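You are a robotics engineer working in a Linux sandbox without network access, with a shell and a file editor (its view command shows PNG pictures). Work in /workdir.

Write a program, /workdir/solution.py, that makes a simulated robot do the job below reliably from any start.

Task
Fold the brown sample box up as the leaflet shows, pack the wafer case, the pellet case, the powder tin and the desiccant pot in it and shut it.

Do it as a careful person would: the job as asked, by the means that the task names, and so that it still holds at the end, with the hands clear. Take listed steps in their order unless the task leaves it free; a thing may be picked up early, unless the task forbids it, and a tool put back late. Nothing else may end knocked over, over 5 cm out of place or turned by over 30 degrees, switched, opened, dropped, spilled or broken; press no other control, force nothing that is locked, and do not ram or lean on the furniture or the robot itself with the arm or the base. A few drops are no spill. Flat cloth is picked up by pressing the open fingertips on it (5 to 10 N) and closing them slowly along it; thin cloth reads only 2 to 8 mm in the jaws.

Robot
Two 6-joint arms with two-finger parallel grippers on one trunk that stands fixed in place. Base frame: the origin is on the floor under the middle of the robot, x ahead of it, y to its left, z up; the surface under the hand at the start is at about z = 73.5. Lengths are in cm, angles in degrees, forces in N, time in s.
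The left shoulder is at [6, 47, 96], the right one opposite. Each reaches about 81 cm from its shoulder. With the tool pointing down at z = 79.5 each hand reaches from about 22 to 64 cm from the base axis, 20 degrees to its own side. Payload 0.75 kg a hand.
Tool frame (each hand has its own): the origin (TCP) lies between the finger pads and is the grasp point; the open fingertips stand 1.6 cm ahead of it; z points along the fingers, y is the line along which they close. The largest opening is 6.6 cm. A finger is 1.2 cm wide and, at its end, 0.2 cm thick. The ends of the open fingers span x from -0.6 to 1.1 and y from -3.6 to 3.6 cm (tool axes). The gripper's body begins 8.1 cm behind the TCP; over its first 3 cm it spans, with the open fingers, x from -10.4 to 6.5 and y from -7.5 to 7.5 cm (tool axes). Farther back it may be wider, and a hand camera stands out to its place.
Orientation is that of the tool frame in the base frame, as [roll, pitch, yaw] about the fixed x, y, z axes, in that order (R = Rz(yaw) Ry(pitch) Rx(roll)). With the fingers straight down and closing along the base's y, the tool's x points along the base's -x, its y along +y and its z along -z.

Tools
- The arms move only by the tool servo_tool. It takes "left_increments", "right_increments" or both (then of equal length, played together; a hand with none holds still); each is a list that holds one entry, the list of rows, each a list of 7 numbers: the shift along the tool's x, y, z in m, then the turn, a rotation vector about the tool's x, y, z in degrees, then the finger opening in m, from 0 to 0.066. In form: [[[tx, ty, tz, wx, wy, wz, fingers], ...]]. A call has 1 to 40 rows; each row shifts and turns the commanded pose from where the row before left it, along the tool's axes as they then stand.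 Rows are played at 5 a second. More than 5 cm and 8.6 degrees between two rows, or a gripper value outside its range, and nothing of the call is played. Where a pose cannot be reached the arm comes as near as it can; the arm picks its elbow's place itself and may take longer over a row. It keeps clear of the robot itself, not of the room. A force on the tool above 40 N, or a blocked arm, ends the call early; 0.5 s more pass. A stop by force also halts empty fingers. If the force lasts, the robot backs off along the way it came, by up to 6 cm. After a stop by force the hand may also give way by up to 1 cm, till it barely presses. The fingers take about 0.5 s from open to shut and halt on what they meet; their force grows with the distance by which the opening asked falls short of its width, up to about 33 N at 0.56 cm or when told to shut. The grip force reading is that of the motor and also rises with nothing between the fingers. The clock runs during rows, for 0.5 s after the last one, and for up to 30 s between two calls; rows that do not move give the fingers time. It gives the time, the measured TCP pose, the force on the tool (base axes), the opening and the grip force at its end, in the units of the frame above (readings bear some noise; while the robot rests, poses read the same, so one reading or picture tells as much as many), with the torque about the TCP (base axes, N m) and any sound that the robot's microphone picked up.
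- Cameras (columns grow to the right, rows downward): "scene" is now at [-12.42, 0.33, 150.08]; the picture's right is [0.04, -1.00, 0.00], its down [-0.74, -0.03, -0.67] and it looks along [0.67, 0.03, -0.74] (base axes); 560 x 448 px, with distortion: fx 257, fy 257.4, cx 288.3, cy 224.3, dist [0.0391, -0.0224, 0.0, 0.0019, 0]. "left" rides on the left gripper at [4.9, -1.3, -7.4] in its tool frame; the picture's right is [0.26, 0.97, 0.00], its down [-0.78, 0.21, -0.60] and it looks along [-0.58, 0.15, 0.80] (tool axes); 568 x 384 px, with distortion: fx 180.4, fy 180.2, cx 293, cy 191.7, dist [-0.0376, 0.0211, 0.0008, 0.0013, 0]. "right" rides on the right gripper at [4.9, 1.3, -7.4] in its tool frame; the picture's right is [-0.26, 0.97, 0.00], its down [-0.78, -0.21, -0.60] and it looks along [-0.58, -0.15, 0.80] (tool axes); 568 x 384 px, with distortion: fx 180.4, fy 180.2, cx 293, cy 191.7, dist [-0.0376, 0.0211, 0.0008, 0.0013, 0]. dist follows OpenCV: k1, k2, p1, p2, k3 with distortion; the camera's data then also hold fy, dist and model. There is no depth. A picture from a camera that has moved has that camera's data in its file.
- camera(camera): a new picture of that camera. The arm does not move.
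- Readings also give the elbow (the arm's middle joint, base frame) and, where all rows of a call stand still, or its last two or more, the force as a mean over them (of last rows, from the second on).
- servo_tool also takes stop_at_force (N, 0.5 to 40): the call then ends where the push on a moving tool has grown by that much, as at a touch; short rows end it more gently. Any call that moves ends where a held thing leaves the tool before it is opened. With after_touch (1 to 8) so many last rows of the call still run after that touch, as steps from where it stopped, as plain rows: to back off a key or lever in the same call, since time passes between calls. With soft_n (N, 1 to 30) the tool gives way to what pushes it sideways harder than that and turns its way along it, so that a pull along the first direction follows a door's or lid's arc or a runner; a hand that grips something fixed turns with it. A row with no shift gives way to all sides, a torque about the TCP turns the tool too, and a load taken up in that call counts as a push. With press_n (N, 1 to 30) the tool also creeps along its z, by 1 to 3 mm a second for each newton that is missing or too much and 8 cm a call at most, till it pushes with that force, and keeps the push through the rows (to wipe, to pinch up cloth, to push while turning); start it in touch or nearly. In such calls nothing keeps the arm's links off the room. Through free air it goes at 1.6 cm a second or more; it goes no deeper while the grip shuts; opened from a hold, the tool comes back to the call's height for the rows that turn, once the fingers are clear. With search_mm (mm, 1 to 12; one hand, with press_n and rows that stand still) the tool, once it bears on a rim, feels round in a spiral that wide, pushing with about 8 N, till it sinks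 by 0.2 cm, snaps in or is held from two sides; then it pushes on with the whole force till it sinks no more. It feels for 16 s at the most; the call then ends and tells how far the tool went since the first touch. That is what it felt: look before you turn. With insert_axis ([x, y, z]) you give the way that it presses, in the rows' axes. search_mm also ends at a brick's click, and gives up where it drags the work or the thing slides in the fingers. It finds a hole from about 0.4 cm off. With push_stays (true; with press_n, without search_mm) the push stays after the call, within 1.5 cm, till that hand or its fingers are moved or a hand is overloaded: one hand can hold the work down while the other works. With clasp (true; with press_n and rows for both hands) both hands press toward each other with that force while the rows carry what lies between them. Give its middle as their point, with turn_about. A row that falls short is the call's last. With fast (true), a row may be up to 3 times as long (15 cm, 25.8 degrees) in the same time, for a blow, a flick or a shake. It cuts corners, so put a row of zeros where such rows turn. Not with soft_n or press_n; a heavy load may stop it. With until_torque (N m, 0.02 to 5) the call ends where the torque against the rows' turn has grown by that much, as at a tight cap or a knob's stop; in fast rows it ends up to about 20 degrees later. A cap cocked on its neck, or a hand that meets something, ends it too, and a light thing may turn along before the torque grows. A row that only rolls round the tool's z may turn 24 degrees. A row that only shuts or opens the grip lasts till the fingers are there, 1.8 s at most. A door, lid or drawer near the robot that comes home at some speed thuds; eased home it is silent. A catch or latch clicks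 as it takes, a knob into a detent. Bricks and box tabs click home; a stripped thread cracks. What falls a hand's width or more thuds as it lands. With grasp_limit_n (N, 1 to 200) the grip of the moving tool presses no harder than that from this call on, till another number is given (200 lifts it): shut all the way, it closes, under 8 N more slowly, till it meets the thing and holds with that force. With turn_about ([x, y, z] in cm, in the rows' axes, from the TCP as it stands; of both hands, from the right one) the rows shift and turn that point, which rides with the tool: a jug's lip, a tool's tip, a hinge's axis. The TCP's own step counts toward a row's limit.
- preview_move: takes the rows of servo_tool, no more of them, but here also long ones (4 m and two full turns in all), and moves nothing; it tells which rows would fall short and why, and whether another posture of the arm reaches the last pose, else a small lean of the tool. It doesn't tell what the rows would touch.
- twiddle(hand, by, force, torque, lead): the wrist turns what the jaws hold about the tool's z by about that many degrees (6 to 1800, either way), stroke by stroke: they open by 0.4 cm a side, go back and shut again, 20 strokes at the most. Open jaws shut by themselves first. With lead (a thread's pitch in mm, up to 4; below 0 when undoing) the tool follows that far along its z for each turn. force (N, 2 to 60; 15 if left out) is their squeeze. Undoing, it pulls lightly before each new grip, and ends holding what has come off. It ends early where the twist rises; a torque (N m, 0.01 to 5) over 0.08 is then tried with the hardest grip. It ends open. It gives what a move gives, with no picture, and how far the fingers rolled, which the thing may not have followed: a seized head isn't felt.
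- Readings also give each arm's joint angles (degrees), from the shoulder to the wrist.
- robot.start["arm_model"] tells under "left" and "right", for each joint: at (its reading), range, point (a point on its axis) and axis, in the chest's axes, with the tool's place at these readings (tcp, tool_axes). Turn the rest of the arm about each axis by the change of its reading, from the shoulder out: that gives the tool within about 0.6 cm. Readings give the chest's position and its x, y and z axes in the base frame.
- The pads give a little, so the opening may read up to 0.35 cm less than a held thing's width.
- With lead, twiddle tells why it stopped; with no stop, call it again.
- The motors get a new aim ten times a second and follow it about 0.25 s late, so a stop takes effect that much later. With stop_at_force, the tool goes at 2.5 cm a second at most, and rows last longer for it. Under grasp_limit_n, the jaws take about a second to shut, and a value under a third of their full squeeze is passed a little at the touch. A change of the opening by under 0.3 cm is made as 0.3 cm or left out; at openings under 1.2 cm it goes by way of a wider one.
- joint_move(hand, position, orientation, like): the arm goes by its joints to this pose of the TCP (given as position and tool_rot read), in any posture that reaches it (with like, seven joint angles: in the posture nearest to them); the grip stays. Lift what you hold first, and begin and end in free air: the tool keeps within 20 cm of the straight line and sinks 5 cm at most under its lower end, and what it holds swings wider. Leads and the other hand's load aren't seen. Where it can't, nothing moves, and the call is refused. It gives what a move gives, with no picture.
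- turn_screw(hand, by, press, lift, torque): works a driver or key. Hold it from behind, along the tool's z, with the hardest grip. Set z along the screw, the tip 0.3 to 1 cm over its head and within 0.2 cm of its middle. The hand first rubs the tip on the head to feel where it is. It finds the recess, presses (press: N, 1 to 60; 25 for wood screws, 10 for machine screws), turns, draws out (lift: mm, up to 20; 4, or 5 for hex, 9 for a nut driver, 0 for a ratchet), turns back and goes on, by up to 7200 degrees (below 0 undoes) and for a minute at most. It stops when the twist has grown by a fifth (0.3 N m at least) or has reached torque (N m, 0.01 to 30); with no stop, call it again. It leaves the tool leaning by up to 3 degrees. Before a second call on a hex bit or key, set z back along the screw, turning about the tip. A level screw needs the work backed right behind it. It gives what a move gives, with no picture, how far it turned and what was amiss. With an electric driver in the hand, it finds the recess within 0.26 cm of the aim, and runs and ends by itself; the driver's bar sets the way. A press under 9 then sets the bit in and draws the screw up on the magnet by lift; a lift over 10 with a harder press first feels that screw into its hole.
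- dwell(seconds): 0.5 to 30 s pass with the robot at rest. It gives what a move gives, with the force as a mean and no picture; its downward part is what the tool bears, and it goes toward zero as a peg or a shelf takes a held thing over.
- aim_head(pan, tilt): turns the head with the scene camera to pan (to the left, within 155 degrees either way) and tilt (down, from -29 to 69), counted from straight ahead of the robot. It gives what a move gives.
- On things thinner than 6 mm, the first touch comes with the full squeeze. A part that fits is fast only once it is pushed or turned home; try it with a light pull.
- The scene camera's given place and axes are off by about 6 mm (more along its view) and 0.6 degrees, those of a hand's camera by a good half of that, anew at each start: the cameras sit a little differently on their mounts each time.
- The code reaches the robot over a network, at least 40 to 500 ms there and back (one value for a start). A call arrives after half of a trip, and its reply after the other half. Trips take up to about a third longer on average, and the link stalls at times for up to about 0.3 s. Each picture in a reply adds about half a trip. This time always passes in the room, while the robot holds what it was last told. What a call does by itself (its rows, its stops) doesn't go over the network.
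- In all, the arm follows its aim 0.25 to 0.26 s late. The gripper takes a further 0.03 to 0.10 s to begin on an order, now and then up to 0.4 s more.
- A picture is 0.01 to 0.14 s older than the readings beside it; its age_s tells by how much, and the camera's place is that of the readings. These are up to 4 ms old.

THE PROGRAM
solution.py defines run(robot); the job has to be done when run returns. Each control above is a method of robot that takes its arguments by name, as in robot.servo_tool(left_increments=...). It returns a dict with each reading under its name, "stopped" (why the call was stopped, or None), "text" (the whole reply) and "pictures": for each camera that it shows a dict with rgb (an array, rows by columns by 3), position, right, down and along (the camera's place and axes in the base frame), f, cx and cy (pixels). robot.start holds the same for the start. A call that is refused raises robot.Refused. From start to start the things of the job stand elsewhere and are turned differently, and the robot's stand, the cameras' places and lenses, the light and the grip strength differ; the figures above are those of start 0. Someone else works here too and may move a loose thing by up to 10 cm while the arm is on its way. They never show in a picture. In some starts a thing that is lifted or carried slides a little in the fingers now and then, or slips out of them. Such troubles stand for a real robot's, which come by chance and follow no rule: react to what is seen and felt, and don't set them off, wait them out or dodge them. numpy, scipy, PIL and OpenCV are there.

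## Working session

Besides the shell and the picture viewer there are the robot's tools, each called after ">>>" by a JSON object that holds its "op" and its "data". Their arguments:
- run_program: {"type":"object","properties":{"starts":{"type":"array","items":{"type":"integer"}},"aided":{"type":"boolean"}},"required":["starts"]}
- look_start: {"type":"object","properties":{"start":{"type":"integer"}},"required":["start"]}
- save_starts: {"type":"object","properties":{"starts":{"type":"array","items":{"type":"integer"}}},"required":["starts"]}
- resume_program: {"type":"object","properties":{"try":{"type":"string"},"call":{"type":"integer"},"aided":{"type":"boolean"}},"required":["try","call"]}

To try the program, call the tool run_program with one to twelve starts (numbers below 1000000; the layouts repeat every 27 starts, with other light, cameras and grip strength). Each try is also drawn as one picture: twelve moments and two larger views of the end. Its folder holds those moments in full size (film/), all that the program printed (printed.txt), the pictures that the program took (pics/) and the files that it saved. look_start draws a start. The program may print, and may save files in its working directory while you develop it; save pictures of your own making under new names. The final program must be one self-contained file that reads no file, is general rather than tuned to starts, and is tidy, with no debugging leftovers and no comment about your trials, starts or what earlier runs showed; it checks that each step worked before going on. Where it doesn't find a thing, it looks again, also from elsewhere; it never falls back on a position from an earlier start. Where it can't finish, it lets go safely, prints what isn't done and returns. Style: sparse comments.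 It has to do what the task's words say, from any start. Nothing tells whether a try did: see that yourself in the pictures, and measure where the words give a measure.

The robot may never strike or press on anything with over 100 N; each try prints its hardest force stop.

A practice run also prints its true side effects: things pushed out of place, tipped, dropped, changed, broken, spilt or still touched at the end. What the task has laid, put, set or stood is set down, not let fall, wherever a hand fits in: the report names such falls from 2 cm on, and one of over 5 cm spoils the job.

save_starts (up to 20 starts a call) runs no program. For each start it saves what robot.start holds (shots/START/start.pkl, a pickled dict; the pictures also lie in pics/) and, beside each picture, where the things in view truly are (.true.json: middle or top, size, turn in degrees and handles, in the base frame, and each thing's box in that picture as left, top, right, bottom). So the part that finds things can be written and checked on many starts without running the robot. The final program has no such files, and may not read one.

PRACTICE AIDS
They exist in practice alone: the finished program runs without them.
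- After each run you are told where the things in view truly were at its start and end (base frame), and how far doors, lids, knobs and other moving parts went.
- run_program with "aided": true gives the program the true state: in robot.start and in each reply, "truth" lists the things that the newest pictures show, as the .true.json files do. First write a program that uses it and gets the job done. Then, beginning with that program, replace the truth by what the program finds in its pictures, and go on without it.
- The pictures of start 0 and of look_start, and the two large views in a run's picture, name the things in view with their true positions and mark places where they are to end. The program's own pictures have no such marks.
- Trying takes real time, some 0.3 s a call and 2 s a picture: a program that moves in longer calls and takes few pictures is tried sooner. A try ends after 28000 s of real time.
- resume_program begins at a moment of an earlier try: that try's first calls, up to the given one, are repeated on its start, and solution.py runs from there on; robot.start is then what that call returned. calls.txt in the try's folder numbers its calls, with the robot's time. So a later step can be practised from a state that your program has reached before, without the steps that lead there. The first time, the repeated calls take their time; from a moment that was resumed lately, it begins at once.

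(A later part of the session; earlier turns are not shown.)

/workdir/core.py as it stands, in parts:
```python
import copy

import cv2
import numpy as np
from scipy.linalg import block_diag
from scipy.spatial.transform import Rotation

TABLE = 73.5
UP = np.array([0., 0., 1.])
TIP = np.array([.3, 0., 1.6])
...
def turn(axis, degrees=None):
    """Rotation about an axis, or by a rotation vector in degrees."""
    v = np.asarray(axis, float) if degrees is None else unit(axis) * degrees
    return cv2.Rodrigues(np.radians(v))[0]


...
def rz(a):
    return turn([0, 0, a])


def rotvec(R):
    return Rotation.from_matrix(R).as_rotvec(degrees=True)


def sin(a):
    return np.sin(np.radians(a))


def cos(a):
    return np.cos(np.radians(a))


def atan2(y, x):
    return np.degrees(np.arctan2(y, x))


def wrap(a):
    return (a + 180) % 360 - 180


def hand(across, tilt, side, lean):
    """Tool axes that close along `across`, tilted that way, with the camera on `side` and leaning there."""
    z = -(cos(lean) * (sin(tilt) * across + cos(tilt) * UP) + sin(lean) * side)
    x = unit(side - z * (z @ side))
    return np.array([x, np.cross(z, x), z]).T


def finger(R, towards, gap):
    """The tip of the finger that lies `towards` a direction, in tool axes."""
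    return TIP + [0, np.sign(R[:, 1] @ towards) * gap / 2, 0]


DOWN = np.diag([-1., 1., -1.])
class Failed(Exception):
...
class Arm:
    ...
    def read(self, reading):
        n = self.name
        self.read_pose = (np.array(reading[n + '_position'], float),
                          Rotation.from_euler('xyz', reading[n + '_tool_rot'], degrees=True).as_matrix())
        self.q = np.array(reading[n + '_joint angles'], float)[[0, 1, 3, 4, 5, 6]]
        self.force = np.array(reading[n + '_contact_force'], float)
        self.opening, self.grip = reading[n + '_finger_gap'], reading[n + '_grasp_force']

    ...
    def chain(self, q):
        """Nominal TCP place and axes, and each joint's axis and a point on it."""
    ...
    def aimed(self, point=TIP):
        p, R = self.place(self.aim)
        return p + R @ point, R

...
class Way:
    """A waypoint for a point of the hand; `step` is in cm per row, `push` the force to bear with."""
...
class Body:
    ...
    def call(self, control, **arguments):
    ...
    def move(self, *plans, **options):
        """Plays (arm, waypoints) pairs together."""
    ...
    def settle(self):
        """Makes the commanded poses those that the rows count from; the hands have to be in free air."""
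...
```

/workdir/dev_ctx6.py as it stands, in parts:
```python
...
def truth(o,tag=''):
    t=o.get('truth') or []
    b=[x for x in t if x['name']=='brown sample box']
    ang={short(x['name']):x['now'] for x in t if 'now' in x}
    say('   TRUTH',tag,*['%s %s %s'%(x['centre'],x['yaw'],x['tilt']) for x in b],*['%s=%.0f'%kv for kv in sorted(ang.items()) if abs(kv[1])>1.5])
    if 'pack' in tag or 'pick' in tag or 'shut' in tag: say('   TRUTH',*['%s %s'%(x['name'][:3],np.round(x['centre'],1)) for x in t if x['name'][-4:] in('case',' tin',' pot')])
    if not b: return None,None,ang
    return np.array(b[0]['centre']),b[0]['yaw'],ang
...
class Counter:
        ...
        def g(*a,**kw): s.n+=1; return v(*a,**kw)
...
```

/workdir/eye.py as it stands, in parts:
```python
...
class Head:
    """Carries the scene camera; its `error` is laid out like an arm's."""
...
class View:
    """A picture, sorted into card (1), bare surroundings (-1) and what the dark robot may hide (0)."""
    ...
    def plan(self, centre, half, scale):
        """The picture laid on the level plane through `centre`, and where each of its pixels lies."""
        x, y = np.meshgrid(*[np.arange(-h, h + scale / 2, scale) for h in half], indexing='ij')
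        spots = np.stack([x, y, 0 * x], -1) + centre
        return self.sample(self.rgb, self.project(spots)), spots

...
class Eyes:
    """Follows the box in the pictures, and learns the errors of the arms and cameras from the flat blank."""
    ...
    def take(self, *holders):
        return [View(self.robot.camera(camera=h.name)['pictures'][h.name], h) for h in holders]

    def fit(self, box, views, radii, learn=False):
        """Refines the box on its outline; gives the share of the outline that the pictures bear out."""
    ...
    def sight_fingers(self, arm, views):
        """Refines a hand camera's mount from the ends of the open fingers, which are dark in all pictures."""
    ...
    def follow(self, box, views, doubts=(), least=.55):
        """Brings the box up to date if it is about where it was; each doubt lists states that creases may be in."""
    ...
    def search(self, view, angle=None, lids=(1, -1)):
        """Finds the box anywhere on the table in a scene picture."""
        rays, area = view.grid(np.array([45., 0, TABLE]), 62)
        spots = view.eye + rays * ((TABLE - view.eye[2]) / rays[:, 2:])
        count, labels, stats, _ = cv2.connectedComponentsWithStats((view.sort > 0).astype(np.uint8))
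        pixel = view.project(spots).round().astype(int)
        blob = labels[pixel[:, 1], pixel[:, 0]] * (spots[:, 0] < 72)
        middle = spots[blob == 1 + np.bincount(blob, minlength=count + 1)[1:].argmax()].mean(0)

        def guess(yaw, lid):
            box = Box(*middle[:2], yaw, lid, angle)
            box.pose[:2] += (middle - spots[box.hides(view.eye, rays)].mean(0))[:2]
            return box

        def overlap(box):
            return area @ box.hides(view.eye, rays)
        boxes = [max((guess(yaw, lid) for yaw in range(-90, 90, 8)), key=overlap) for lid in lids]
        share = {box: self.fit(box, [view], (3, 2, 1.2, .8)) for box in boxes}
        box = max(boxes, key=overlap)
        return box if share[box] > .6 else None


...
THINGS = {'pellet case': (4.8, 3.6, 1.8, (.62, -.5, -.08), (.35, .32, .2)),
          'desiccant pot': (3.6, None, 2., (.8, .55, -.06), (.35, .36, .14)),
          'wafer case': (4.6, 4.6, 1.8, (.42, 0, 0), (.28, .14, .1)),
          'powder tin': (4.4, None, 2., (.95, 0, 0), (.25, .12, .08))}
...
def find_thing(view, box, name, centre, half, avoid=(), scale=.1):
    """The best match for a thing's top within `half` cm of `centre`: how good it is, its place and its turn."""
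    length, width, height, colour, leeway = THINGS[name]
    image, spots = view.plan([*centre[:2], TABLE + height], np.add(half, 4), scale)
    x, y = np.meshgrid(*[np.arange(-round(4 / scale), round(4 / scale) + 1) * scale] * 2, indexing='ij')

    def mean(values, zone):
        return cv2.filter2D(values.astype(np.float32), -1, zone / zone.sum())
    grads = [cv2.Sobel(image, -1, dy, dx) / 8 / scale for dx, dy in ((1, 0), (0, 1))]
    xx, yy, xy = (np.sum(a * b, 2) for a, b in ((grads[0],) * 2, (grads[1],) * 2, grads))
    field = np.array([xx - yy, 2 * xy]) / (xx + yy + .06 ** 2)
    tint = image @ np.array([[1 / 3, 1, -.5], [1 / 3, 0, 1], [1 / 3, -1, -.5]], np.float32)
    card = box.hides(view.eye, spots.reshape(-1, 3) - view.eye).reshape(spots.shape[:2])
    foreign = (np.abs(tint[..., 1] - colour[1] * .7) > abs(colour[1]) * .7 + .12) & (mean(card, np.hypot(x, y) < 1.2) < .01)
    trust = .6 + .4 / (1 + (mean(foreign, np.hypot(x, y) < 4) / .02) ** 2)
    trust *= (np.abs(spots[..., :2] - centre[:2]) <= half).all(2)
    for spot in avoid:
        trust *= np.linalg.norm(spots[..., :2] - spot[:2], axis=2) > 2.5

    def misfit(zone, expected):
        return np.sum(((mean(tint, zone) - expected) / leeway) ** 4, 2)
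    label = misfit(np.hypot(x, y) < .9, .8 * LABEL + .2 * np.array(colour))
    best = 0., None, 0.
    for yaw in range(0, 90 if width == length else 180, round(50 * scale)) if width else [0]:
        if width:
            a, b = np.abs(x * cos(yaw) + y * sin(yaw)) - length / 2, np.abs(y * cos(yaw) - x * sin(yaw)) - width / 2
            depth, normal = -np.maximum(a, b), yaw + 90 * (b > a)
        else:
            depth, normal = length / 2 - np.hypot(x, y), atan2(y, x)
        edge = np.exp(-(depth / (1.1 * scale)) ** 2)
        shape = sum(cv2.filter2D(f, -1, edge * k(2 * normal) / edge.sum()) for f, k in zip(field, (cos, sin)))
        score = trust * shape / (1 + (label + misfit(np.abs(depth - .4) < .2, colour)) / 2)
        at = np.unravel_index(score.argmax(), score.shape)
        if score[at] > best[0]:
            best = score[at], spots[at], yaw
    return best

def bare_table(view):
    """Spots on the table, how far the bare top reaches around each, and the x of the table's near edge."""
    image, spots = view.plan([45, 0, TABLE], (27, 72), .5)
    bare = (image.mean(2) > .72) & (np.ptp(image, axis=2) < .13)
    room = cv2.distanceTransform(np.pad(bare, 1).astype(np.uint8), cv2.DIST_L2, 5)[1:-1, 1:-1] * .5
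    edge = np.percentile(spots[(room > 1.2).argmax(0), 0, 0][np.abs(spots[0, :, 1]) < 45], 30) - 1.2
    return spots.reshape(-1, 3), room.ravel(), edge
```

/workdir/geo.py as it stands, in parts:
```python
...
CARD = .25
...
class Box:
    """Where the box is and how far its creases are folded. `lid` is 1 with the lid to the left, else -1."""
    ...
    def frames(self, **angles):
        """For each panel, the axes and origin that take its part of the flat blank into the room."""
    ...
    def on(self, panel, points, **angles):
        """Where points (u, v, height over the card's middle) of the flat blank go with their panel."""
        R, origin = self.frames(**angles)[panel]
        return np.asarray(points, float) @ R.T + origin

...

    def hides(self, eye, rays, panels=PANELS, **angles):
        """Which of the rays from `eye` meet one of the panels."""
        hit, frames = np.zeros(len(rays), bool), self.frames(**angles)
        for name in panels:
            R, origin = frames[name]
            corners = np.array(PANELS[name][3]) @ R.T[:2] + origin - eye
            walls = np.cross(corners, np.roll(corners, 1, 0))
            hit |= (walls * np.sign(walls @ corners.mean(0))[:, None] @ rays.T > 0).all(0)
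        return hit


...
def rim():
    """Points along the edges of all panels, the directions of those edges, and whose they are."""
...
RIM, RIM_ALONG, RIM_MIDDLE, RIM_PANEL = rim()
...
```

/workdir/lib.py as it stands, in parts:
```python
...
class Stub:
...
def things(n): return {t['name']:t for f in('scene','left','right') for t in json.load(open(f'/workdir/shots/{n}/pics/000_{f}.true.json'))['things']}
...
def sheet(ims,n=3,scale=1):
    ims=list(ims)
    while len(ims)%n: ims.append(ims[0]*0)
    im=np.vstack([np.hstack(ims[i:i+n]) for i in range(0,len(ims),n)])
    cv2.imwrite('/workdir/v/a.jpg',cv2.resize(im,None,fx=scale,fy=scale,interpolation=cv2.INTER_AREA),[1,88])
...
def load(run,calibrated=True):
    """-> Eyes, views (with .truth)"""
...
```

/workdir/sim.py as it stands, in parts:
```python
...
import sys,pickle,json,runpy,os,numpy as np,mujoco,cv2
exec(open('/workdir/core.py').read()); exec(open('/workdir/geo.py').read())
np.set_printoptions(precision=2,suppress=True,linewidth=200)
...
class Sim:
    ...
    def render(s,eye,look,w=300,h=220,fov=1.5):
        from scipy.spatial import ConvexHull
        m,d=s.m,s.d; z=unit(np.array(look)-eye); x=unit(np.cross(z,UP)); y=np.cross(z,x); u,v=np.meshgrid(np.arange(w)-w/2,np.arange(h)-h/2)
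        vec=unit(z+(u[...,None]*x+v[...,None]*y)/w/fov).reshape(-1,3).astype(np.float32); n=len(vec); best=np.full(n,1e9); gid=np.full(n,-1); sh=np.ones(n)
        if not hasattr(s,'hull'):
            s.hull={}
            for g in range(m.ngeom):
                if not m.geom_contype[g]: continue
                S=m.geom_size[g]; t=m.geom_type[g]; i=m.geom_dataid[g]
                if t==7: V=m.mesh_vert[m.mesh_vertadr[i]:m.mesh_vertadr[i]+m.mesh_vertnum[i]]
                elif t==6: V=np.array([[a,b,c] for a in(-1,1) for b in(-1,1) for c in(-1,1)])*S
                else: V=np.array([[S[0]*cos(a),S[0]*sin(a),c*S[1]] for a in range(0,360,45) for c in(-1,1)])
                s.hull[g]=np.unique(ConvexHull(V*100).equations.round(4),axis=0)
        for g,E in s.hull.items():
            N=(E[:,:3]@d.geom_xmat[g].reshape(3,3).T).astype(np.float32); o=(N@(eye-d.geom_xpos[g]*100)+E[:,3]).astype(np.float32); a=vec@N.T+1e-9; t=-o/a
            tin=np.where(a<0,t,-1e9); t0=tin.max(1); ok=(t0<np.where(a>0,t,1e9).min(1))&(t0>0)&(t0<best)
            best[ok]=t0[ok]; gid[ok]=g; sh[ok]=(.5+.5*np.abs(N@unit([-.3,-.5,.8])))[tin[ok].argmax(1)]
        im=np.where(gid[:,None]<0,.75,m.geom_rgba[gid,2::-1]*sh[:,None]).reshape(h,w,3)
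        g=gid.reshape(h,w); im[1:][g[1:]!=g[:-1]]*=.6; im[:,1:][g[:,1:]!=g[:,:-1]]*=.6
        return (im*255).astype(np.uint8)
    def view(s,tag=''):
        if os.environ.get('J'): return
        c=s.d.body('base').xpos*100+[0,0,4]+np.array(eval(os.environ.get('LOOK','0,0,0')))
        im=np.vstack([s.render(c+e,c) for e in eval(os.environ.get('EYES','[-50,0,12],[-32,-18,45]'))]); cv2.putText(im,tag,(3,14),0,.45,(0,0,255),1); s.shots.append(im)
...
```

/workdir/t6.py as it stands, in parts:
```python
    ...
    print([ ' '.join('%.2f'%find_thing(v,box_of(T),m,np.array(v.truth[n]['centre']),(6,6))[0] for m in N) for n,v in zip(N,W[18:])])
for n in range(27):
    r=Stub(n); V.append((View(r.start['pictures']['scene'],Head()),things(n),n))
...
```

View /workdir/v/a.jpg

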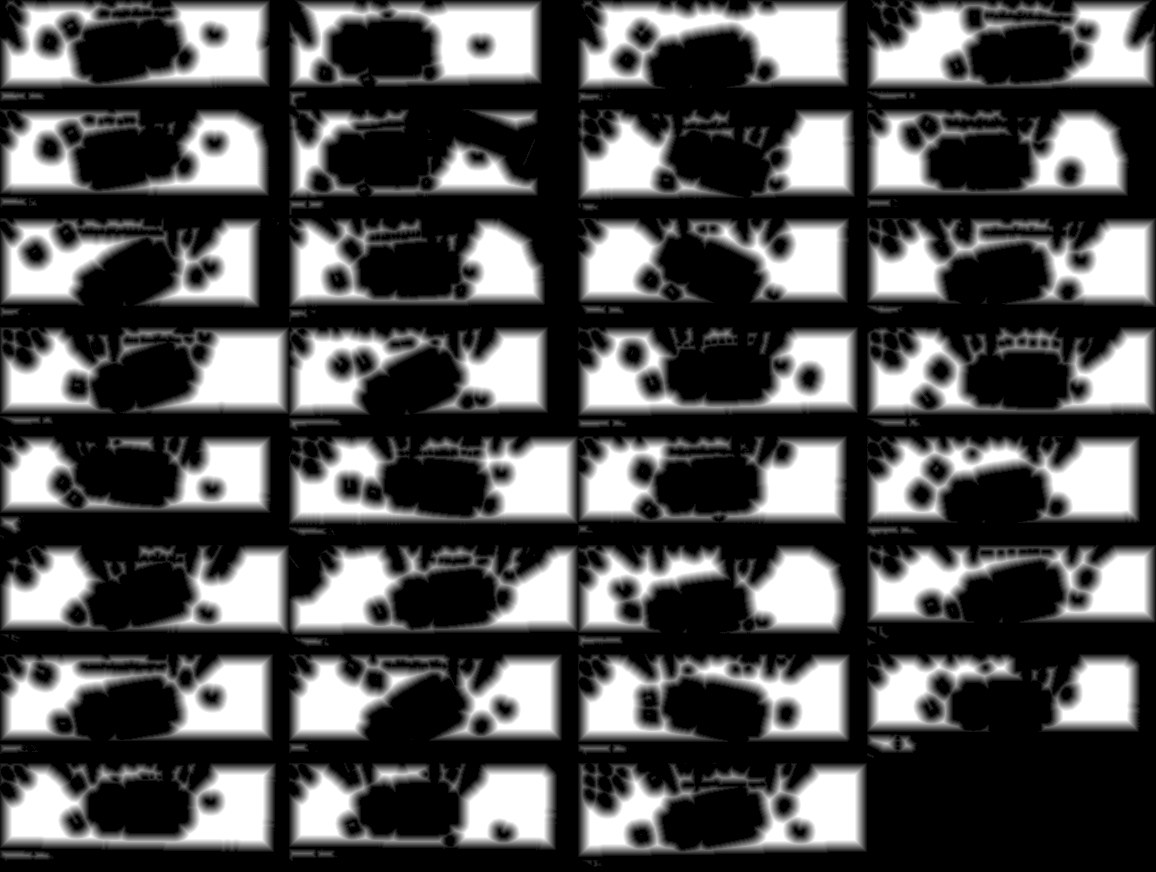

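```bash
cd /workdir && cat > t7.py <<'E'
from lib import *
def crop(v,p,h=6):
    return (v.plan(np.array([p[0],p[1],75.5]),(h,h),h/60)[0][::-1,::-1,::-1].clip(0,1.2)*210).astype(np.uint8).copy()
A=[];B=[]
for run in('035_start27','035_start28','035_start42','035_start44'):
    E,W=load(run); c=W[20].truth['powder tin']['centre']; A+=[crop(W[20],c),crop(W[17],c)]
A.append(crop(W[17],(71,53)))
for n,p in((2,(70,58)),(13,(73,54)),(26,(69,51)),(20,(73,-26)),(22,(72,-29)),(7,(73,27)),(1,(72,46)),(19,(72,31)),(6,(74,32))):
    v=View(Stub(n).start['pictures']['scene'],Head()); A.append(crop(v,p)); B.append(crop(v,things(n)['powder tin']['centre']))
sheet(A+B,9)
E
python3 t7.py
```

```text
(no output)
```

View /workdir/v/a.jpg

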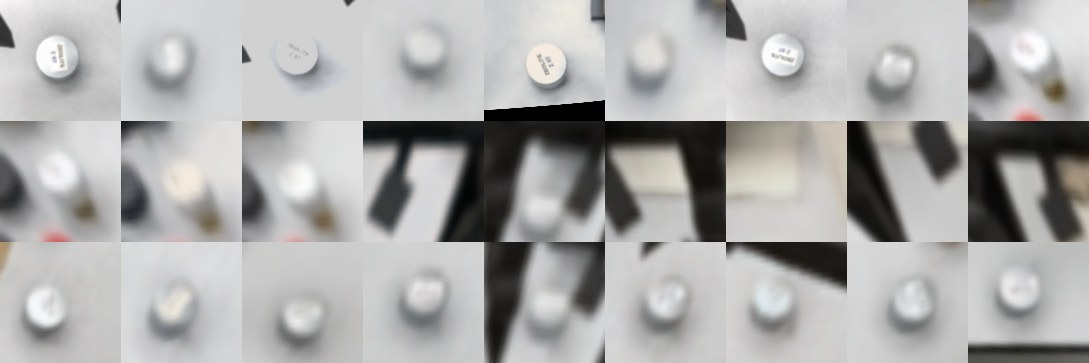

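```bash
cd /workdir && python3 - <<'E'
s=open('eye.py').read()
a=s.index("    card = box.hides(view.eye, spots.reshape"); b=s.index("    trust *= (np.abs(spots")
s=s[:a]+'''    card = box.hides(view.eye, spots.reshape(-1, 3) - view.eye).reshape(spots.shape[:2])
    clutter = (tint[..., 1] > .07) & (mean(card, radius < 1.2) < .01)
    trust = 1 / (1 + (mean(clutter, np.abs(radius - 4.7) < 1.2) / .22) ** 2)
    trust *= np.interp(np.linalg.norm(spots[..., :2], axis=2), (79, 88), (1, .5))
'''+s[b:]
s=s.replace("np.add(half, 4), scale)","np.add(half, 6), scale)").replace("""np.arange(-round(4 / scale), round(4 / scale) + 1) * scale] * 2, indexing='ij')
""","""np.arange(-round(6 / scale), round(6 / scale) + 1) * scale] * 2, indexing='ij')
    radius = np.hypot(x, y)
""").replace("label = misfit(np.hypot(x, y) < .9","label = misfit(radius < .9").replace("length / 2 - np.hypot(x, y), atan2","length / 2 - radius, atan2")
open('eye.py','w').write(s)
E
sed -i 's/for n in range(27):/for n in (2,3,4,7,9,12,13,14,15,18,19,20,22,25):/' t6.py; python3 t6.py | cut -c1-100
```

```text
['0.86 0.19 0.37 0.14', '0.18 0.84 0.27 0.11', '0.13 0.12 0.73 0.16', '0.12 0.08 0.21 0.92']
['0.85 0.18 0.30 0.32', '0.15 0.89 0.33 0.09', '0.08 0.13 0.52 0.12', '0.23 0.12 0.26 0.95']
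['0.86 0.19 0.41 0.15', '0.19 0.88 0.33 0.10', '0.28 0.12 0.63 0.22', '0.16 0.08 0.32 0.95']
['0.90 0.18 0.33 0.14', '0.16 0.81 0.30 0.07', '0.11 0.12 0.73 0.15', '0.08 0.06 0.23 0.88']
27 0.49/0.30 0.69/0.37 0.62/0.25 0.70/0.41@55,-32 edge 28.3 leaf [73.9, 7.0, 86.8]
28 0.62/0.31 0.65/0.35 0.74/0.19 0.50/0.57@51,-23 edge 29.3 leaf None
42 0.54/0.33 0.75/0.40@30,-8 0.58/0.20 0.63/0.47@53,40 edge 28.8 leaf None
44 0.72/0.28 0.73/0.37 0.73/0.33 0.77/0.47@55,-35 edge 27.8 leaf [73.3, -9.3, 86.8]
2 0.22/0.19 0.77/0.39@45,-25 0.72/0.48@67,32 0.63/0.51@59,-19 edge 27.3 leaf None
3 0.58/0.29 0.80/0.35 0.62/0.55@65,-4 0.49/0.40@64,-12 edge 28.8 leaf None
4 0.63/0.28 0.74/0.35 0.74/0.33 0.75/0.55@63,-24 edge 27.8 leaf None
7 0.63/0.31 0.80/0.35 0.52/0.42@73,36 0.71/0.45@73,27 edge 28.8 leaf None
9 0.55/0.33 0.79/0.37 0.62/0.27 0.51/0.52@67,-20 edge 28.8 leaf None
12 0.65/0.26 0.50/0.34 0.71/0.39@65,32 0.68/0.44@65,26 edge 33.8 leaf None
13 0.63/0.24 0.73/0.31 0.67/0.30 0.64/0.38 edge 28.3 leaf None
14 0.66/0.35 0.73/0.37 0.78/0.34 0.83/0.39@34,27 edge 28.8 leaf None
15 0.63/0.33 0.79/0.40@51,-6 0.68/0.34 0.51/0.34 edge 28.8 leaf None
18 0.60/0.25 0.82/0.34 0.62/0.37 0.64/0.51@61,-13 edge 27.8 leaf None
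19 0.78/0.22 0.76/0.36 0.77/0.34 0.76/0.38@72,31 edge 33.3 leaf None
20 0.69/0.25 0.62/0.36 0.56/0.29 0.72/0.62@73,-26 edge 28.8 leaf None
22 0.63/0.31 0.72/0.37 0.67/0.42@47,35 0.56/0.53@72,-29 edge 28.3 leaf None
25 0.40/0.37 0.71/0.38@32,-7 0.69/0.45@40,39 0.73/0.63@40,39 edge 29.3 leaf None
3.0752513806025186
```

```bash
cd /workdir && sed -i 's/spot\[:2\], axis=2) > 2.5/spot[:2], axis=2) > 3.3/' eye.py && cat > job.py <<'E'


# ---------------------------------------------------------------- at the table

# For the calibration: how far the camera swings outward, the hand tilts back and outward, and its height.
SURVEY = ((20, 0, 10, 16), (0, -5, 35, 8), (-15, 25, 5, 7), (45, -15, -5, 9),
          (90, 25, 10, 7), (100, -22, 28, 8), (80, 0, 0, 11), (30, 10, 25, 6))
NAMES = {-1: 'near ', 1: 'far '}


def anywhere(name, low=.1, high=110):
    return [{name: a} for a in np.arange(low, high, 9)]


class Bench:
    """The hands, the eyes and the box. The `fore` hand works at the box's front, the `aft` hand at its lid."""

    def __init__(self, robot):
        self.robot, self.body = robot, Body(robot)
        self.eyes, self.move = Eyes(self.body), self.body.move
        self.box, self.doubts = None, []

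    def axes(self):
        return self.box.axes.T[:2]

    def across(self, arm, lean=0., tilt=0.):
        """Hand axes that close across the box and lean to the arm's own end of it."""
        U, V = self.axes()
        return hand(U, tilt, V if arm is self.aft else -V, lean)

    def along(self, arm, tilt):
        """Hand axes that close along the box and tilt to the arm's own end of it."""
        U, V = self.axes()
        return hand(V if arm is self.aft else -V, tilt, -U, 0)

    def handy(self, v, span):
        """The u, within `span`, at which the arms reach the box best at v."""
        return np.clip(42 - self.box.at(0, v)[0], -span, span)

    def rise(self, arm, height):
        p = arm.aimed()[0]
        return [Way(rows=2)] * bool(arm.push.any()) + [Way([p[0], p[1], max(p[2], TABLE + height)], give=35)]

    def withdraw(self, arm):
        """Takes a hand up and to its own end of the box."""
        v = -12 if arm is self.fore else 31 if self.box.angle['back'] else 24
        spot = self.box.at(self.handy(v, 3) - 2, v, 12)
        return arm, self.rise(arm, 11) + [Way(spot, self.along(arm, 22), step=4.5, give=35)]

    def part(self):
        self.move(self.withdraw(self.fore), self.withdraw(self.aft))
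        self.body.settle()

    def aside(self):
        self.move(*[(arm, self.rise(arm, 14) + [Way([32, arm.shoulder[1], 96], DOWN, 6.6, step=4.5, give=30)])
                    for arm in self.body.arms])
        self.body.settle()

    def let_go(self):
        """Eases off, opens the fingers and backs out along them."""
        plans = []
        for arm in self.body.arms:
            p, R = arm.aimed()
            back = 7 * R[:, 2] * (p[2] < TABLE + 20)
            plans.append((arm, [Way(rows=2), Way(gap=arm.opening + 1.5, rows=2), Way(p - back, step=2, give=40)]))
        self.move(*plans)

    def scenes(self):
        """Pictures of the table with the hands aside: straight on, then with the head turned to either side."""
        self.aside()
        yield self.eyes.take(self.eyes.head)[0]
        pan, tilt = self.robot.start['head pan, tilt']
        for swing in 20, -20:
            self.body.call('aim_head', pan=pan + swing, tilt=tilt)
            view = self.eyes.take(self.eyes.head)[0]
            self.body.call('aim_head', pan=pan, tilt=tilt)
            yield view

    def find_box(self):
        for scene in self.scenes():
            if self.box and self.eyes.follow(self.box, [scene], self.doubts, .8):
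                return scene
            found = self.eyes.search(scene, *((self.box.angle, [self.box.lid]) if self.box else ()))
            if self.eyes.follow(found, [scene], self.doubts):
                self.box = found
                self.fore, self.aft = (self.body.right, self.body.left)[::found.lid]
                return scene
        raise Failed('the box is not to be seen')

    def look(self, expected=()):
        self.box.angle.update(expected)
        if not self.eyes.follow(self.box, self.eyes.take(*self.eyes.holders), self.doubts):
            raise Failed('the box is not where it was')
        return self.box.angle

    def survey(self, swing, back, out, height):
        plans = []
        for arm, v in (self.fore, -9), (self.aft, 21):
            R = turn([arm.sign * out, -back, 0]) @ rz(arm.sign * swing) @ DOWN
            sight = R @ [-.25, 0, 1]
            best = self.box.at(self.handy(v, 6), v) + sight / sight[2] * height
            for p in np.linspace(best, [40, -28 * arm.sign, best[2]], 11):
                if arm.reach(p, R, give=0) is not None:
                    break
            plans.append((arm, [Way(p, R, 6.6, step=4.5)]))
        self.move(*plans)
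        return self.eyes.take(*self.body.arms)

    def calibrate(self):
        """Learns where the hands and cameras truly are, from many views of the flat blank."""
        self.find_box()
        before = self.box.corners()
        views = [view for pose in SURVEY for view in self.survey(*pose)]
        views.append(self.find_box())
        if np.abs(self.box.corners() - before).max() > .4:
            return False
        share = self.eyes.fit(self.box, views, (4, 3, 2, 1.2, .7, .4, .25, .25), learn=True)
        for arm in self.body.arms:
            self.eyes.sight_fingers(arm, [view for view in views if view.holder is arm])
        self.edge = bare_table(views[-1])[2]
        return share > .8

    def place(self, work):
        """Where the box lies best within both arms' reach for a piece of work."""
        x, y, yaw = {'near side': (np.clip(self.edge + 15.5, 43, 48), -3, 0),
                     'walls': (41.5, -6.2, -5),
                     'far wing': (41.5, -12.5, 8),
                     'near wing': (np.clip(self.edge + 14.3, 44, 47.3), -16.5, 0),
                     'packing': (42, -4, 0)}[work]
        return Box(x, y * self.box.lid, yaw * self.box.lid, self.box.lid)

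    def prop(self, arm, u, v, tilt, force=18):
        """Bears down on the card with shut fingers."""
        at = self.box.at
        return arm, self.rise(arm, 9) + [Way(at(u, v, 9), self.along(arm, tilt), 0, give=30), Way(at(u, v, 1.5), give=30),
                                         Way(at(u, v, CARD + .1), step=.5), Way(push=-force * UP, rows=4)]

    def shift(self, work, within=1.):
        """Slides the box to its place under two fingertips."""
        goal = self.place(work)
        for _ in range(4):
            if max(np.linalg.norm(goal.at(0, v) - self.box.at(0, v)) for v in (-8, 22)) < within:
                return
            holds = [(arm, self.handy(v, 4), v) for arm, v in ((self.fore, -1 if self.box.angle['front'] else -10.5),
                                                               (self.aft, 20))]
            self.move(*[self.prop(arm, u, v, 17, 10) for arm, u, v in holds])
            boxes = [Box(*pose, goal.lid) for pose in np.linspace(self.box.pose, goal.pose, 6)]
            plans = []
            for arm, u, v in holds:
                path = [box.at(u, v, CARD + .1) for box in boxes]
                pull = path[-1] - path[0]
                push = 5 * pull / max(np.linalg.norm(pull), 1) - 10 * UP
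                plans.append((arm, [Way(p, self.along(arm, 17), push=push, rows=2, give=30) for p in path] +
                              [Way(push=push, rows=2)]))
            self.move(*plans)
            self.part()
            self.look()


# ---------------------------------------------------------------- folding

CREASE = 3.8e-4     # N m per degree and cm
FRONT = [dict(front=f, top=t, inner=i) for f, t, i in (
    (.1, .1, .1), (.1, 2, 6), (20, 4, 7), (35, 5, 7), (37, 33, 6), (45, 45, 25), (50, 45, 60), (90, 88, 92))]
LID = [dict(back=b, lid=a) for b, a in (
    (.1, .1), (10, 1), (19, 2), (32, 3), (45, 4), (46, 25), (46, 46), (65, 55), (80, 65), (88, 80), (90, 90))]


def rest(angle):
    """The angle that a crease springs back to."""
    return .555 * angle - 4.2


class Folding(Bench):
    def pinch_up(self, arm, hinge, out, side, length):
        """Starts a flat flap: one finger stands beside its crease, the other lifts it by its edge."""
        hinge, out, side = self.box.at(*hinge), self.box.axes @ [*out, 0], self.box.axes @ [*side, 0]
        gap, press = min(6.6, length + 2.2), -22 * UP - 3 * out
        R = hand(out, 4.5, side, 0)
        outer, edge = finger(R, out, gap), hinge + length * out
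        foot = edge - (gap + .25) * out + CARD * UP
        self.move((arm, self.rise(arm, 7) + [
            Way(edge + .9 * out + 7 * UP, R, gap, point=outer), Way(edge + .9 * out + 1.2 * UP, point=outer),
            Way(edge + .9 * out, push=-2 * UP, step=.5, point=outer),
            Way(edge - .25 * out, push=-2 * UP - 3 * out, step=.4, point=outer), Way(push=press, rows=4)]))
        ways = []
        for tilt in 3, 1.9, .8, -.3, -1.4:
            gap -= .32
            inner = finger(R, -out, max(gap, length + .8))
            ways += [Way(foot, hand(out, tilt, side, 0), gap, press, point=inner), Way(push=press, point=inner)]
        self.move((arm, ways), grasp_limit_n=7)
        self.move((arm, [Way(foot, hand(out, -22, side, 0), push=press, rows=6, point=inner)]))
        self.move((arm, [Way(push=press / 4, rows=2, point=inner), Way(gap=length + 1.4, point=inner),
                         Way(foot + .7 * UP + .4 * out, point=inner),
                         Way(edge + .8 * out + 3.8 * UP, rows=2, point=finger(R, out, length + 1.4))]))

    def sweep(self, arm, name, hinge, out, side, length, width, top, early, late):
        """Goes under a started flap and bends it over to `top` degrees; `early` and `late` are tilt and lean."""
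        hinge, out, side = self.box.at(*hinge), self.box.axes @ [*out, 0], self.box.axes @ [*side, 0]
        R, S = (hand(out, tilt, side, lean) for tilt, lean in (early, late))
        raised = self.box.angle[name] > 40
        gap = 0 if raised else 4
        outer, edge, low = finger(R, out, gap), hinge + length * out, .45 * sin(early[1]) * UP

        def arc(a, R=None, step=.8, effort=1., r=length - 1.1):
            normal = cos(a) * UP - sin(a) * out
            force = effort * CREASE * width * (a - rest(a) + 8.4) / (r if a > 70 else length) * 100
            return Way(hinge + .12 * UP + r * (cos(a) * out + sin(a) * UP) - .12 * normal + low * abs(cos(a)), R,
                       push=force * normal, step=step, point=outer)
        ways = [Way(edge + 1.2 * out + 2.5 * UP, R, gap, point=outer), Way(edge + 1.2 * out + UP, point=outer)]
        if not raised:
            ways += [Way(edge + 1.2 * out + low, push=-UP, step=.5, point=outer),
                     Way(edge - .7 * out + low, push=-UP - 1.5 * out, step=.5, point=outer), arc(15, step=.5, r=length - .9)]
        ways += [arc(35, step=.6), arc(60, S, .6)] + [arc(a) for a in np.linspace(60, top, 7)[1:]] + [arc(top)]
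        self.move((arm, ways), grasp_limit_n=200)
        back = [arc(a, step=1.5, effort=k) for a, k in zip(np.linspace(top, rest(top) - 25, 5)[1:], (.6, .3, 0, 0))]
        self.move((arm, back + [Way(back[-1].p + 5 * UP, point=outer)]))

    def fold_flap(self, arm, name, prop, pinch_at, hinge, out, side, length, width, top, early, late):
        """Starts a flap if it lies flat, then bends it far enough over to stand by itself."""
        for _ in range(2):
            if self.box.angle[name] < 5:
                self.pinch_up(arm, pinch_at, out, side, length)
                self.part()
                self.look({name: 12})
        A = self.box.axes
        over = self.box.at(*np.add(hinge, np.multiply(out, length + 1)), 7)
        self.move((arm, [Way(over, hand(A @ [*out, 0], early[0], A @ [*side, 0], early[1]))]))
        self.move(self.prop(self.aft if arm is self.fore else self.fore, *prop))
        self.sweep(arm, name, hinge, out, side, length, width, top, early, late)
        self.part()
        return self.look({name: rest(top)})[name]

    def fold_side(self, s):
        name = NAMES[s] + 'side'
        self.doubts = [anywhere(name)] + [anywhere(NAMES[s] + ear, -36.1, 10) for ear in ('front ear', 'back ear')]
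        self.shift('walls' if s > 0 else 'near side')
        tilts = ((22, 28), (10, 25)) if s > 0 else ((26, 5), (5, 15))
        return self.fold_flap(self.fore, name, (-2 * s, 5, 35), (8.1 * s, -5.5), (8.1 * s, -4.5), (s, 0), (0, -1),
                              4.85, 17, 158, *tilts) > 68

    def fold_wing(self, s):
        name = NAMES[s] + 'wing'
        self.doubts = [anywhere(name)]
        self.shift(name)
        tilts = ((22, 28), (10, 28)) if s > 0 else ((26, 10), (8, 20))
        return self.fold_flap(self.aft, name, (-2.5 * s, 16.5, 22, 22), (7.75 * s, 23), (7.75 * s, 23), (s, 0), (0, 1),
                              3.95, 13, 178, *tilts) > 88 - 2 * self.tries

    def fold_lid_flap(self):
        """Leaves the flap short of square, so that its spring holds the lid shut."""
        self.doubts = [anywhere('flap')]
        self.shift('near wing', 2)
        return self.fold_flap(self.aft, 'flap', (0, 15, 22, 22), (-3, 26.7), (-3, 26.7), (0, 1), (-1, 0),
                              3.98, 6, 110, (30, 0), (28, 0)) > 46

    def fold_ear(self, arm, s, top=170):
        end, name = (1, NAMES[s] + 'back ear') if arm is self.aft else (-1, NAMES[s] + 'front ear')
        side = {NAMES[s] + 'side': max(self.box.angle[NAMES[s] + 'side'], 80)}
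        start = 50 if self.box.angle[name] > 70 else -60

        def spot(a):
            return self.box.on(name, [s * 11.1, end * 11.4, -.5], **side, **{name: a})
        ways = self.rise(arm, 8) + [Way(spot(start) + 5 * UP, self.across(arm, 30, -15 if s > 0 else 0), 0),
                                    Way(spot(start), step=1.5)]
        self.move((arm, ways + [Way(spot(a), step=1.2) for a in np.arange(top, start, -21)[::-1]]))
        self.move((arm, [Way(spot(a), step=2) for a in np.linspace(150, 65, 5)] + [Way(spot(65) + 5 * UP)]))
        self.box.angle[name] = 84

    def nudge(self, s):
        """Takes up the slack that folding the ears has left in a side's crease."""
        name = NAMES[s] + 'side'

        def spot(a):
            return self.box.on(name, [s * 12, -4.5, -.4], **{name: a})
        self.move((self.fore, self.rise(self.fore, 8) + [
            Way(spot(50) + 4 * UP, self.across(self.fore, 25, -10 * s), 0), Way(spot(50), step=1.5), Way(spot(75)),
            Way(spot(97), step=.6), Way(spot(60), step=1), Way(spot(60) + 5 * UP)]))

    def fold_ears(self, which):
        names = {s: NAMES[s] + which + ' ear' for s in (1, -1)}
        self.doubts = [anywhere(name, -36.1, 60) for name in names.values()]
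        self.shift('walls', 2)
        back = which == 'back'
        self.move(self.prop(self.fore, 0, -5, 35) if back else self.prop(self.aft, 0, 3.3, 35))
        for s, name in names.items():
            if self.box.angle[name] < 60:
                self.fold_ear(self.aft if back else self.fore, s)
                if not back:
                    self.nudge(s)
        self.part()
        angle = self.look()
        return min(angle[name] for name in names.values()) >= 60

    def brace(self):
        """Clamps the near side and bears down, which holds the box and stops the front wall."""
        arm, at = self.aft, self.box.at
        self.move((arm, self.rise(arm, 9) + [
            Way(at(-10, 2, 8), self.across(arm, 32, -15), 5), Way(at(-8.9, 1, 2.8), step=1.5),
            Way(at(-8.4, .5, 1.3), gap=3, rows=2), Way(gap=0, rows=6), Way(rows=2),
            Way(at(-8.2, .5, .6), push=-18 * UP, rows=4)]), grasp_limit_n=25)

    def stand_side(self):
        self.move((self.aft, [Way(self.box.at(-8.1, .5, .6), self.across(self.aft, 32, 1), push=self.aft.push, rows=6)]))

    def on_wall(self, front, top, inner, tilt, gap, force, towards=1, r=3.4, clear=0., step=.8):
        """A fingertip on the outer face of the inner wall, r from its crease."""
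        V, R, a = self.axes()[1], self.along(self.fore, tilt), front + top + inner
        return Way(self.box.on('inner', [3.5, -13.2 - r, -.25 - clear], front=front, top=top, inner=inner), R, gap,
                   force * (cos(a) * UP + sin(a) * V), step=step, point=finger(R, towards * V, gap))

    def raise_front(self):
        """Lifts the front wall by the inner wall's edge, and creases the wall's top."""
        arm, at, V = self.fore, self.box.at, self.axes()[1]
        R = self.along(arm, 32)
        outer = finger(R, -V, 4)

        def push(*a, **k):
            return self.on_wall(*a, towards=-1, r=3.6, **k)
        self.move((arm, [Way(at(3.5, -19.5, 8), R, 4, point=outer), Way(at(3.5, -19.5, 1), point=outer),
                         Way(at(3.5, -19.5), push=-UP, step=.5, point=outer),
                         Way(at(3.5, -17.2), push=V - UP, step=.5, point=outer), push(8, 3, 5, 32, 4, 1),
                         push(25, 6, 7, 32, 4, 1), push(50, 9, 10, 32, 4, 1.5), push(78, 10, 11, 32, 4, 2)]),
                  grasp_limit_n=200)
        self.stand_side()
        self.move((arm, [push(90, 22, 19, 32, 2, 4), push(90, 45, 20, 28, 1, 5)]))
        self.move((arm, [push(90, 63, 20, 22, 1, 5), push(88, 84, 22, 15, 1, 6)]))
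        self.move((arm, [push(88, 60, 12, 22, 1, 1, step=1.2), push(80, 45, 8, 32, 1, 0, step=1.2),
                         push(45, 42, 6, 40, 1, 0, clear=1, step=1.5), Way(at(3.5, -17, 7))]))

    def roll_front(self):
        """Rolls the inner wall over the ears and down, till the fingers are astride the double wall."""
        arm, rolled = self.fore, self.box.angle['inner']

        def push(front, top, inner, *a, **k):
            return self.on_wall(front, top, max(inner, rolled), *a, **k)
        self.move((arm, [push(40, 30, 10, 42, 4.5, 0, clear=2, step=2), push(47, 40, 10, 42, 4.5, 0),
                         push(70, 50, 12, 40, 5, 2), push(88, 55, 15, 32, 6, 4)]), grasp_limit_n=200)
        for way in push(88, 80, 20, 20, 6, 6), push(85, 90, 35, 10, 5, 7), push(87, 90, 58, 3, 3.2, 7):
            self.move((arm, [way]))

    def seat_front(self):
        """Squeezes the double wall and presses it down till its tabs click into their slots."""
        arm, at, V, heard = self.fore, self.box.at, self.axes()[1], self.body.clicks
        self.move((arm, [Way(at(3.5, -7.33, 1.3), self.along(arm, 0), 1.8, 2 * V, rows=3, step=1.5)]))
        for _ in range(3):
            self.move((arm, [Way(gap=0, push=2 * V, rows=3), Way(at(3.5, -7.33, 1.7), push=2 * V + 3 * UP, rows=3),
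                             Way(push=2 * V + 3 * UP, rows=2)]), grasp_limit_n=200)
            self.move((arm, [Way(at(3.5, -7.33, .8), push=2 * V - 22 * UP, rows=6), Way(push=2 * V - 22 * UP)]),
                      grasp_limit_n=14)
            if self.body.clicks >= heard + 2:
                break
        self.move((arm, [Way(push=-4 * UP, rows=2), Way(gap=3, rows=4), Way(at(3.5, -7.33, 8))]))

    def locked(self):
        angle = self.box.angle
        return angle['front'] > 78 and angle['top'] + angle['inner'] > 150

    def lock_front(self):
        arm, locked = self.fore, self.locked()
        self.doubts = [FRONT]
        if not self.box.angle['front']:
            self.shift('walls', 1.5)
        self.move((arm, [Way(self.box.at(0, -17, 10), self.along(arm, 4), 6.6)]))
        self.brace()
        if self.box.angle['top'] < 20:
            if self.box.angle['front'] < 12:
                self.pinch_up(arm, (0, -13.2), (0, -1), (-1, 0), 4.6)
                self.move(self.withdraw(arm))
                self.look(FRONT[1])
            self.raise_front()
            if self.look(FRONT[4])['front'] < 25:
                return False
        else:
            self.stand_side()
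        if locked:
            self.move((arm, [Way(self.box.at(3.5, -7.33, 9), self.along(arm, 0), 2.6), Way(self.box.at(3.5, -7.33, 3), step=1)]))
        else:
            self.move((arm, [Way(self.box.at(3.5, -19, 7), self.along(arm, 40))]))
            self.roll_front()
        self.seat_front()
        if self.body.clicks:
            self.move((arm, [Way(self.box.at(1.5, -7.15, 7), self.across(arm, 3), 5), Way(self.box.at(1.5, -7.15, 5), step=.5),
                             Way(push=-24 * UP, rows=6), Way(push=-24 * UP, rows=2)]))
        self.move(self.withdraw(arm))
        self.move((self.aft, [Way(rows=2), Way(gap=3, rows=2), Way(self.box.at(-8.1, 3, 9))]))
        self.part()
        self.look({**FRONT[-1], 'near side': 88, 'far side': 88})
        return self.locked() and (self.body.clicks >= 2 or locked)

    def lean_on_ridge(self):
        at, V = self.box.at, self.axes()[1]
        self.move((self.fore, self.rise(self.fore, 8) + [
            Way(at(0, -7, 7.5), self.along(self.fore, 46), 0), Way(at(0, -6.5, 6), step=1), Way(at(0, -6.5, 5.1), step=.4),
            Way(push=2 * V - 16 * UP, rows=4)]))

    def tuck_ears(self):
        """Bends the back ears square, now that the sides are firm, to make way for the back wall."""
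        self.doubts = []
        if not self.box.angle['back']:
            self.shift('packing')
        self.lean_on_ridge()
        for s in 1, -1:
            self.fold_ear(self.aft, s, 173)
        self.part()
        self.look()
        return True

    def on_lid(self, back, lid, tilt, gap, r, force, clear=0., step=1.2):
        """The lower fingertip on the outer face of the lid, r from its crease."""
        V, R, a = self.axes()[1], self.along(self.aft, tilt), back + lid
        return Way(self.box.on('lid', [-2, 12.4 + r, -.25 - clear], back=back, lid=lid), R, gap,
                   force * (cos(a) * UP - sin(a) * V), step=step, point=finger(R, V, gap))

    def lift_lid(self):
        """Lifts the lid by its near wing, so that it stays off the table."""
        arm, V = self.aft, self.axes()[1]

        def spot(a):
            return self.box.on('near wing', [-9.4, 21.5, 0], back=.78 * a, lid=.22 * a, **{'near wing': 93})
        self.move((arm, [Way(spot(0) + 8 * UP, self.across(arm, 10, 4), 3), Way(spot(0), step=1.5), Way(gap=0, rows=4), Way(rows=2)] +
                   [Way(spot(a), self.across(arm, 10 - a / 2, 4), push=1.5 * UP, step=1) for a in (10, 25, 40, 52)]),
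                  grasp_limit_n=8)
        self.move((arm, [Way(spot(22), self.across(arm, 0, 4), step=1.5), Way(gap=3, rows=2), Way(spot(22) + 7 * UP - 2 * V),
                         Way(self.box.at(0, 31, 15), self.along(arm, 30))]))

    def raise_back(self):
        at, V, fore, aft, push = self.box.at, self.axes()[1], self.fore, self.aft, self.on_lid
        self.doubts = [LID]
        self.move((fore, [Way(at(0, -7.33, 9), self.along(fore, -3), 2.6), Way(at(0, -7.33, 3.6), step=1.5), Way(gap=0, rows=4),
                          Way(rows=2), Way(push=3 * V - 15 * UP, rows=4)]), grasp_limit_n=30)
        if self.box.angle['back'] < 8:
            self.lift_lid()
            self.look(LID[2])
        if self.box.angle['back'] >= 8:
            self.move((aft, [Way(self.box.at(0, 33, 12), self.along(aft, 35), 6.6), push(2, 0, 42, 6.6, 19, 0, step=3),
                             push(2, 0, 42, 6.6, 12.6, 0, step=2)] +
                       [push(*a, 42, 6.6, 12.6, 1) for a in ((8, 3), (20, 6), (35, 10), (55, 12), (75, 13), (89, 16))]),
                      grasp_limit_n=200)
            self.move((aft, [push(70, 12, 40, 6.6, 13, 0, step=2), push(45, 6, 40, 6.6, 13, 0, step=2),
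                             push(38, 4, 40, 6.6, 13, 0, 1.5, 2), Way(self.box.at(-2, 29, 10))]))
            self.box.angle.update(LID[4])
        self.move((fore, [Way(rows=2), Way(gap=2.6, rows=2)]))
        self.part()
        return self.look()['back'] > 35

    def astride(self, lid, flap, r, force, gap=None, tilt=None, clear=0., step=1.):
        """One fingertip on the lid, r from its crease, the other on the flap."""
        V = self.axes()[1]
        top = self.box.on('lid', [1.5, 12.4 + r, -.15], back=89, lid=lid)
        span = top - self.box.on('flap', [1.5, 29.5, -.15], back=89, lid=lid, flap=flap)
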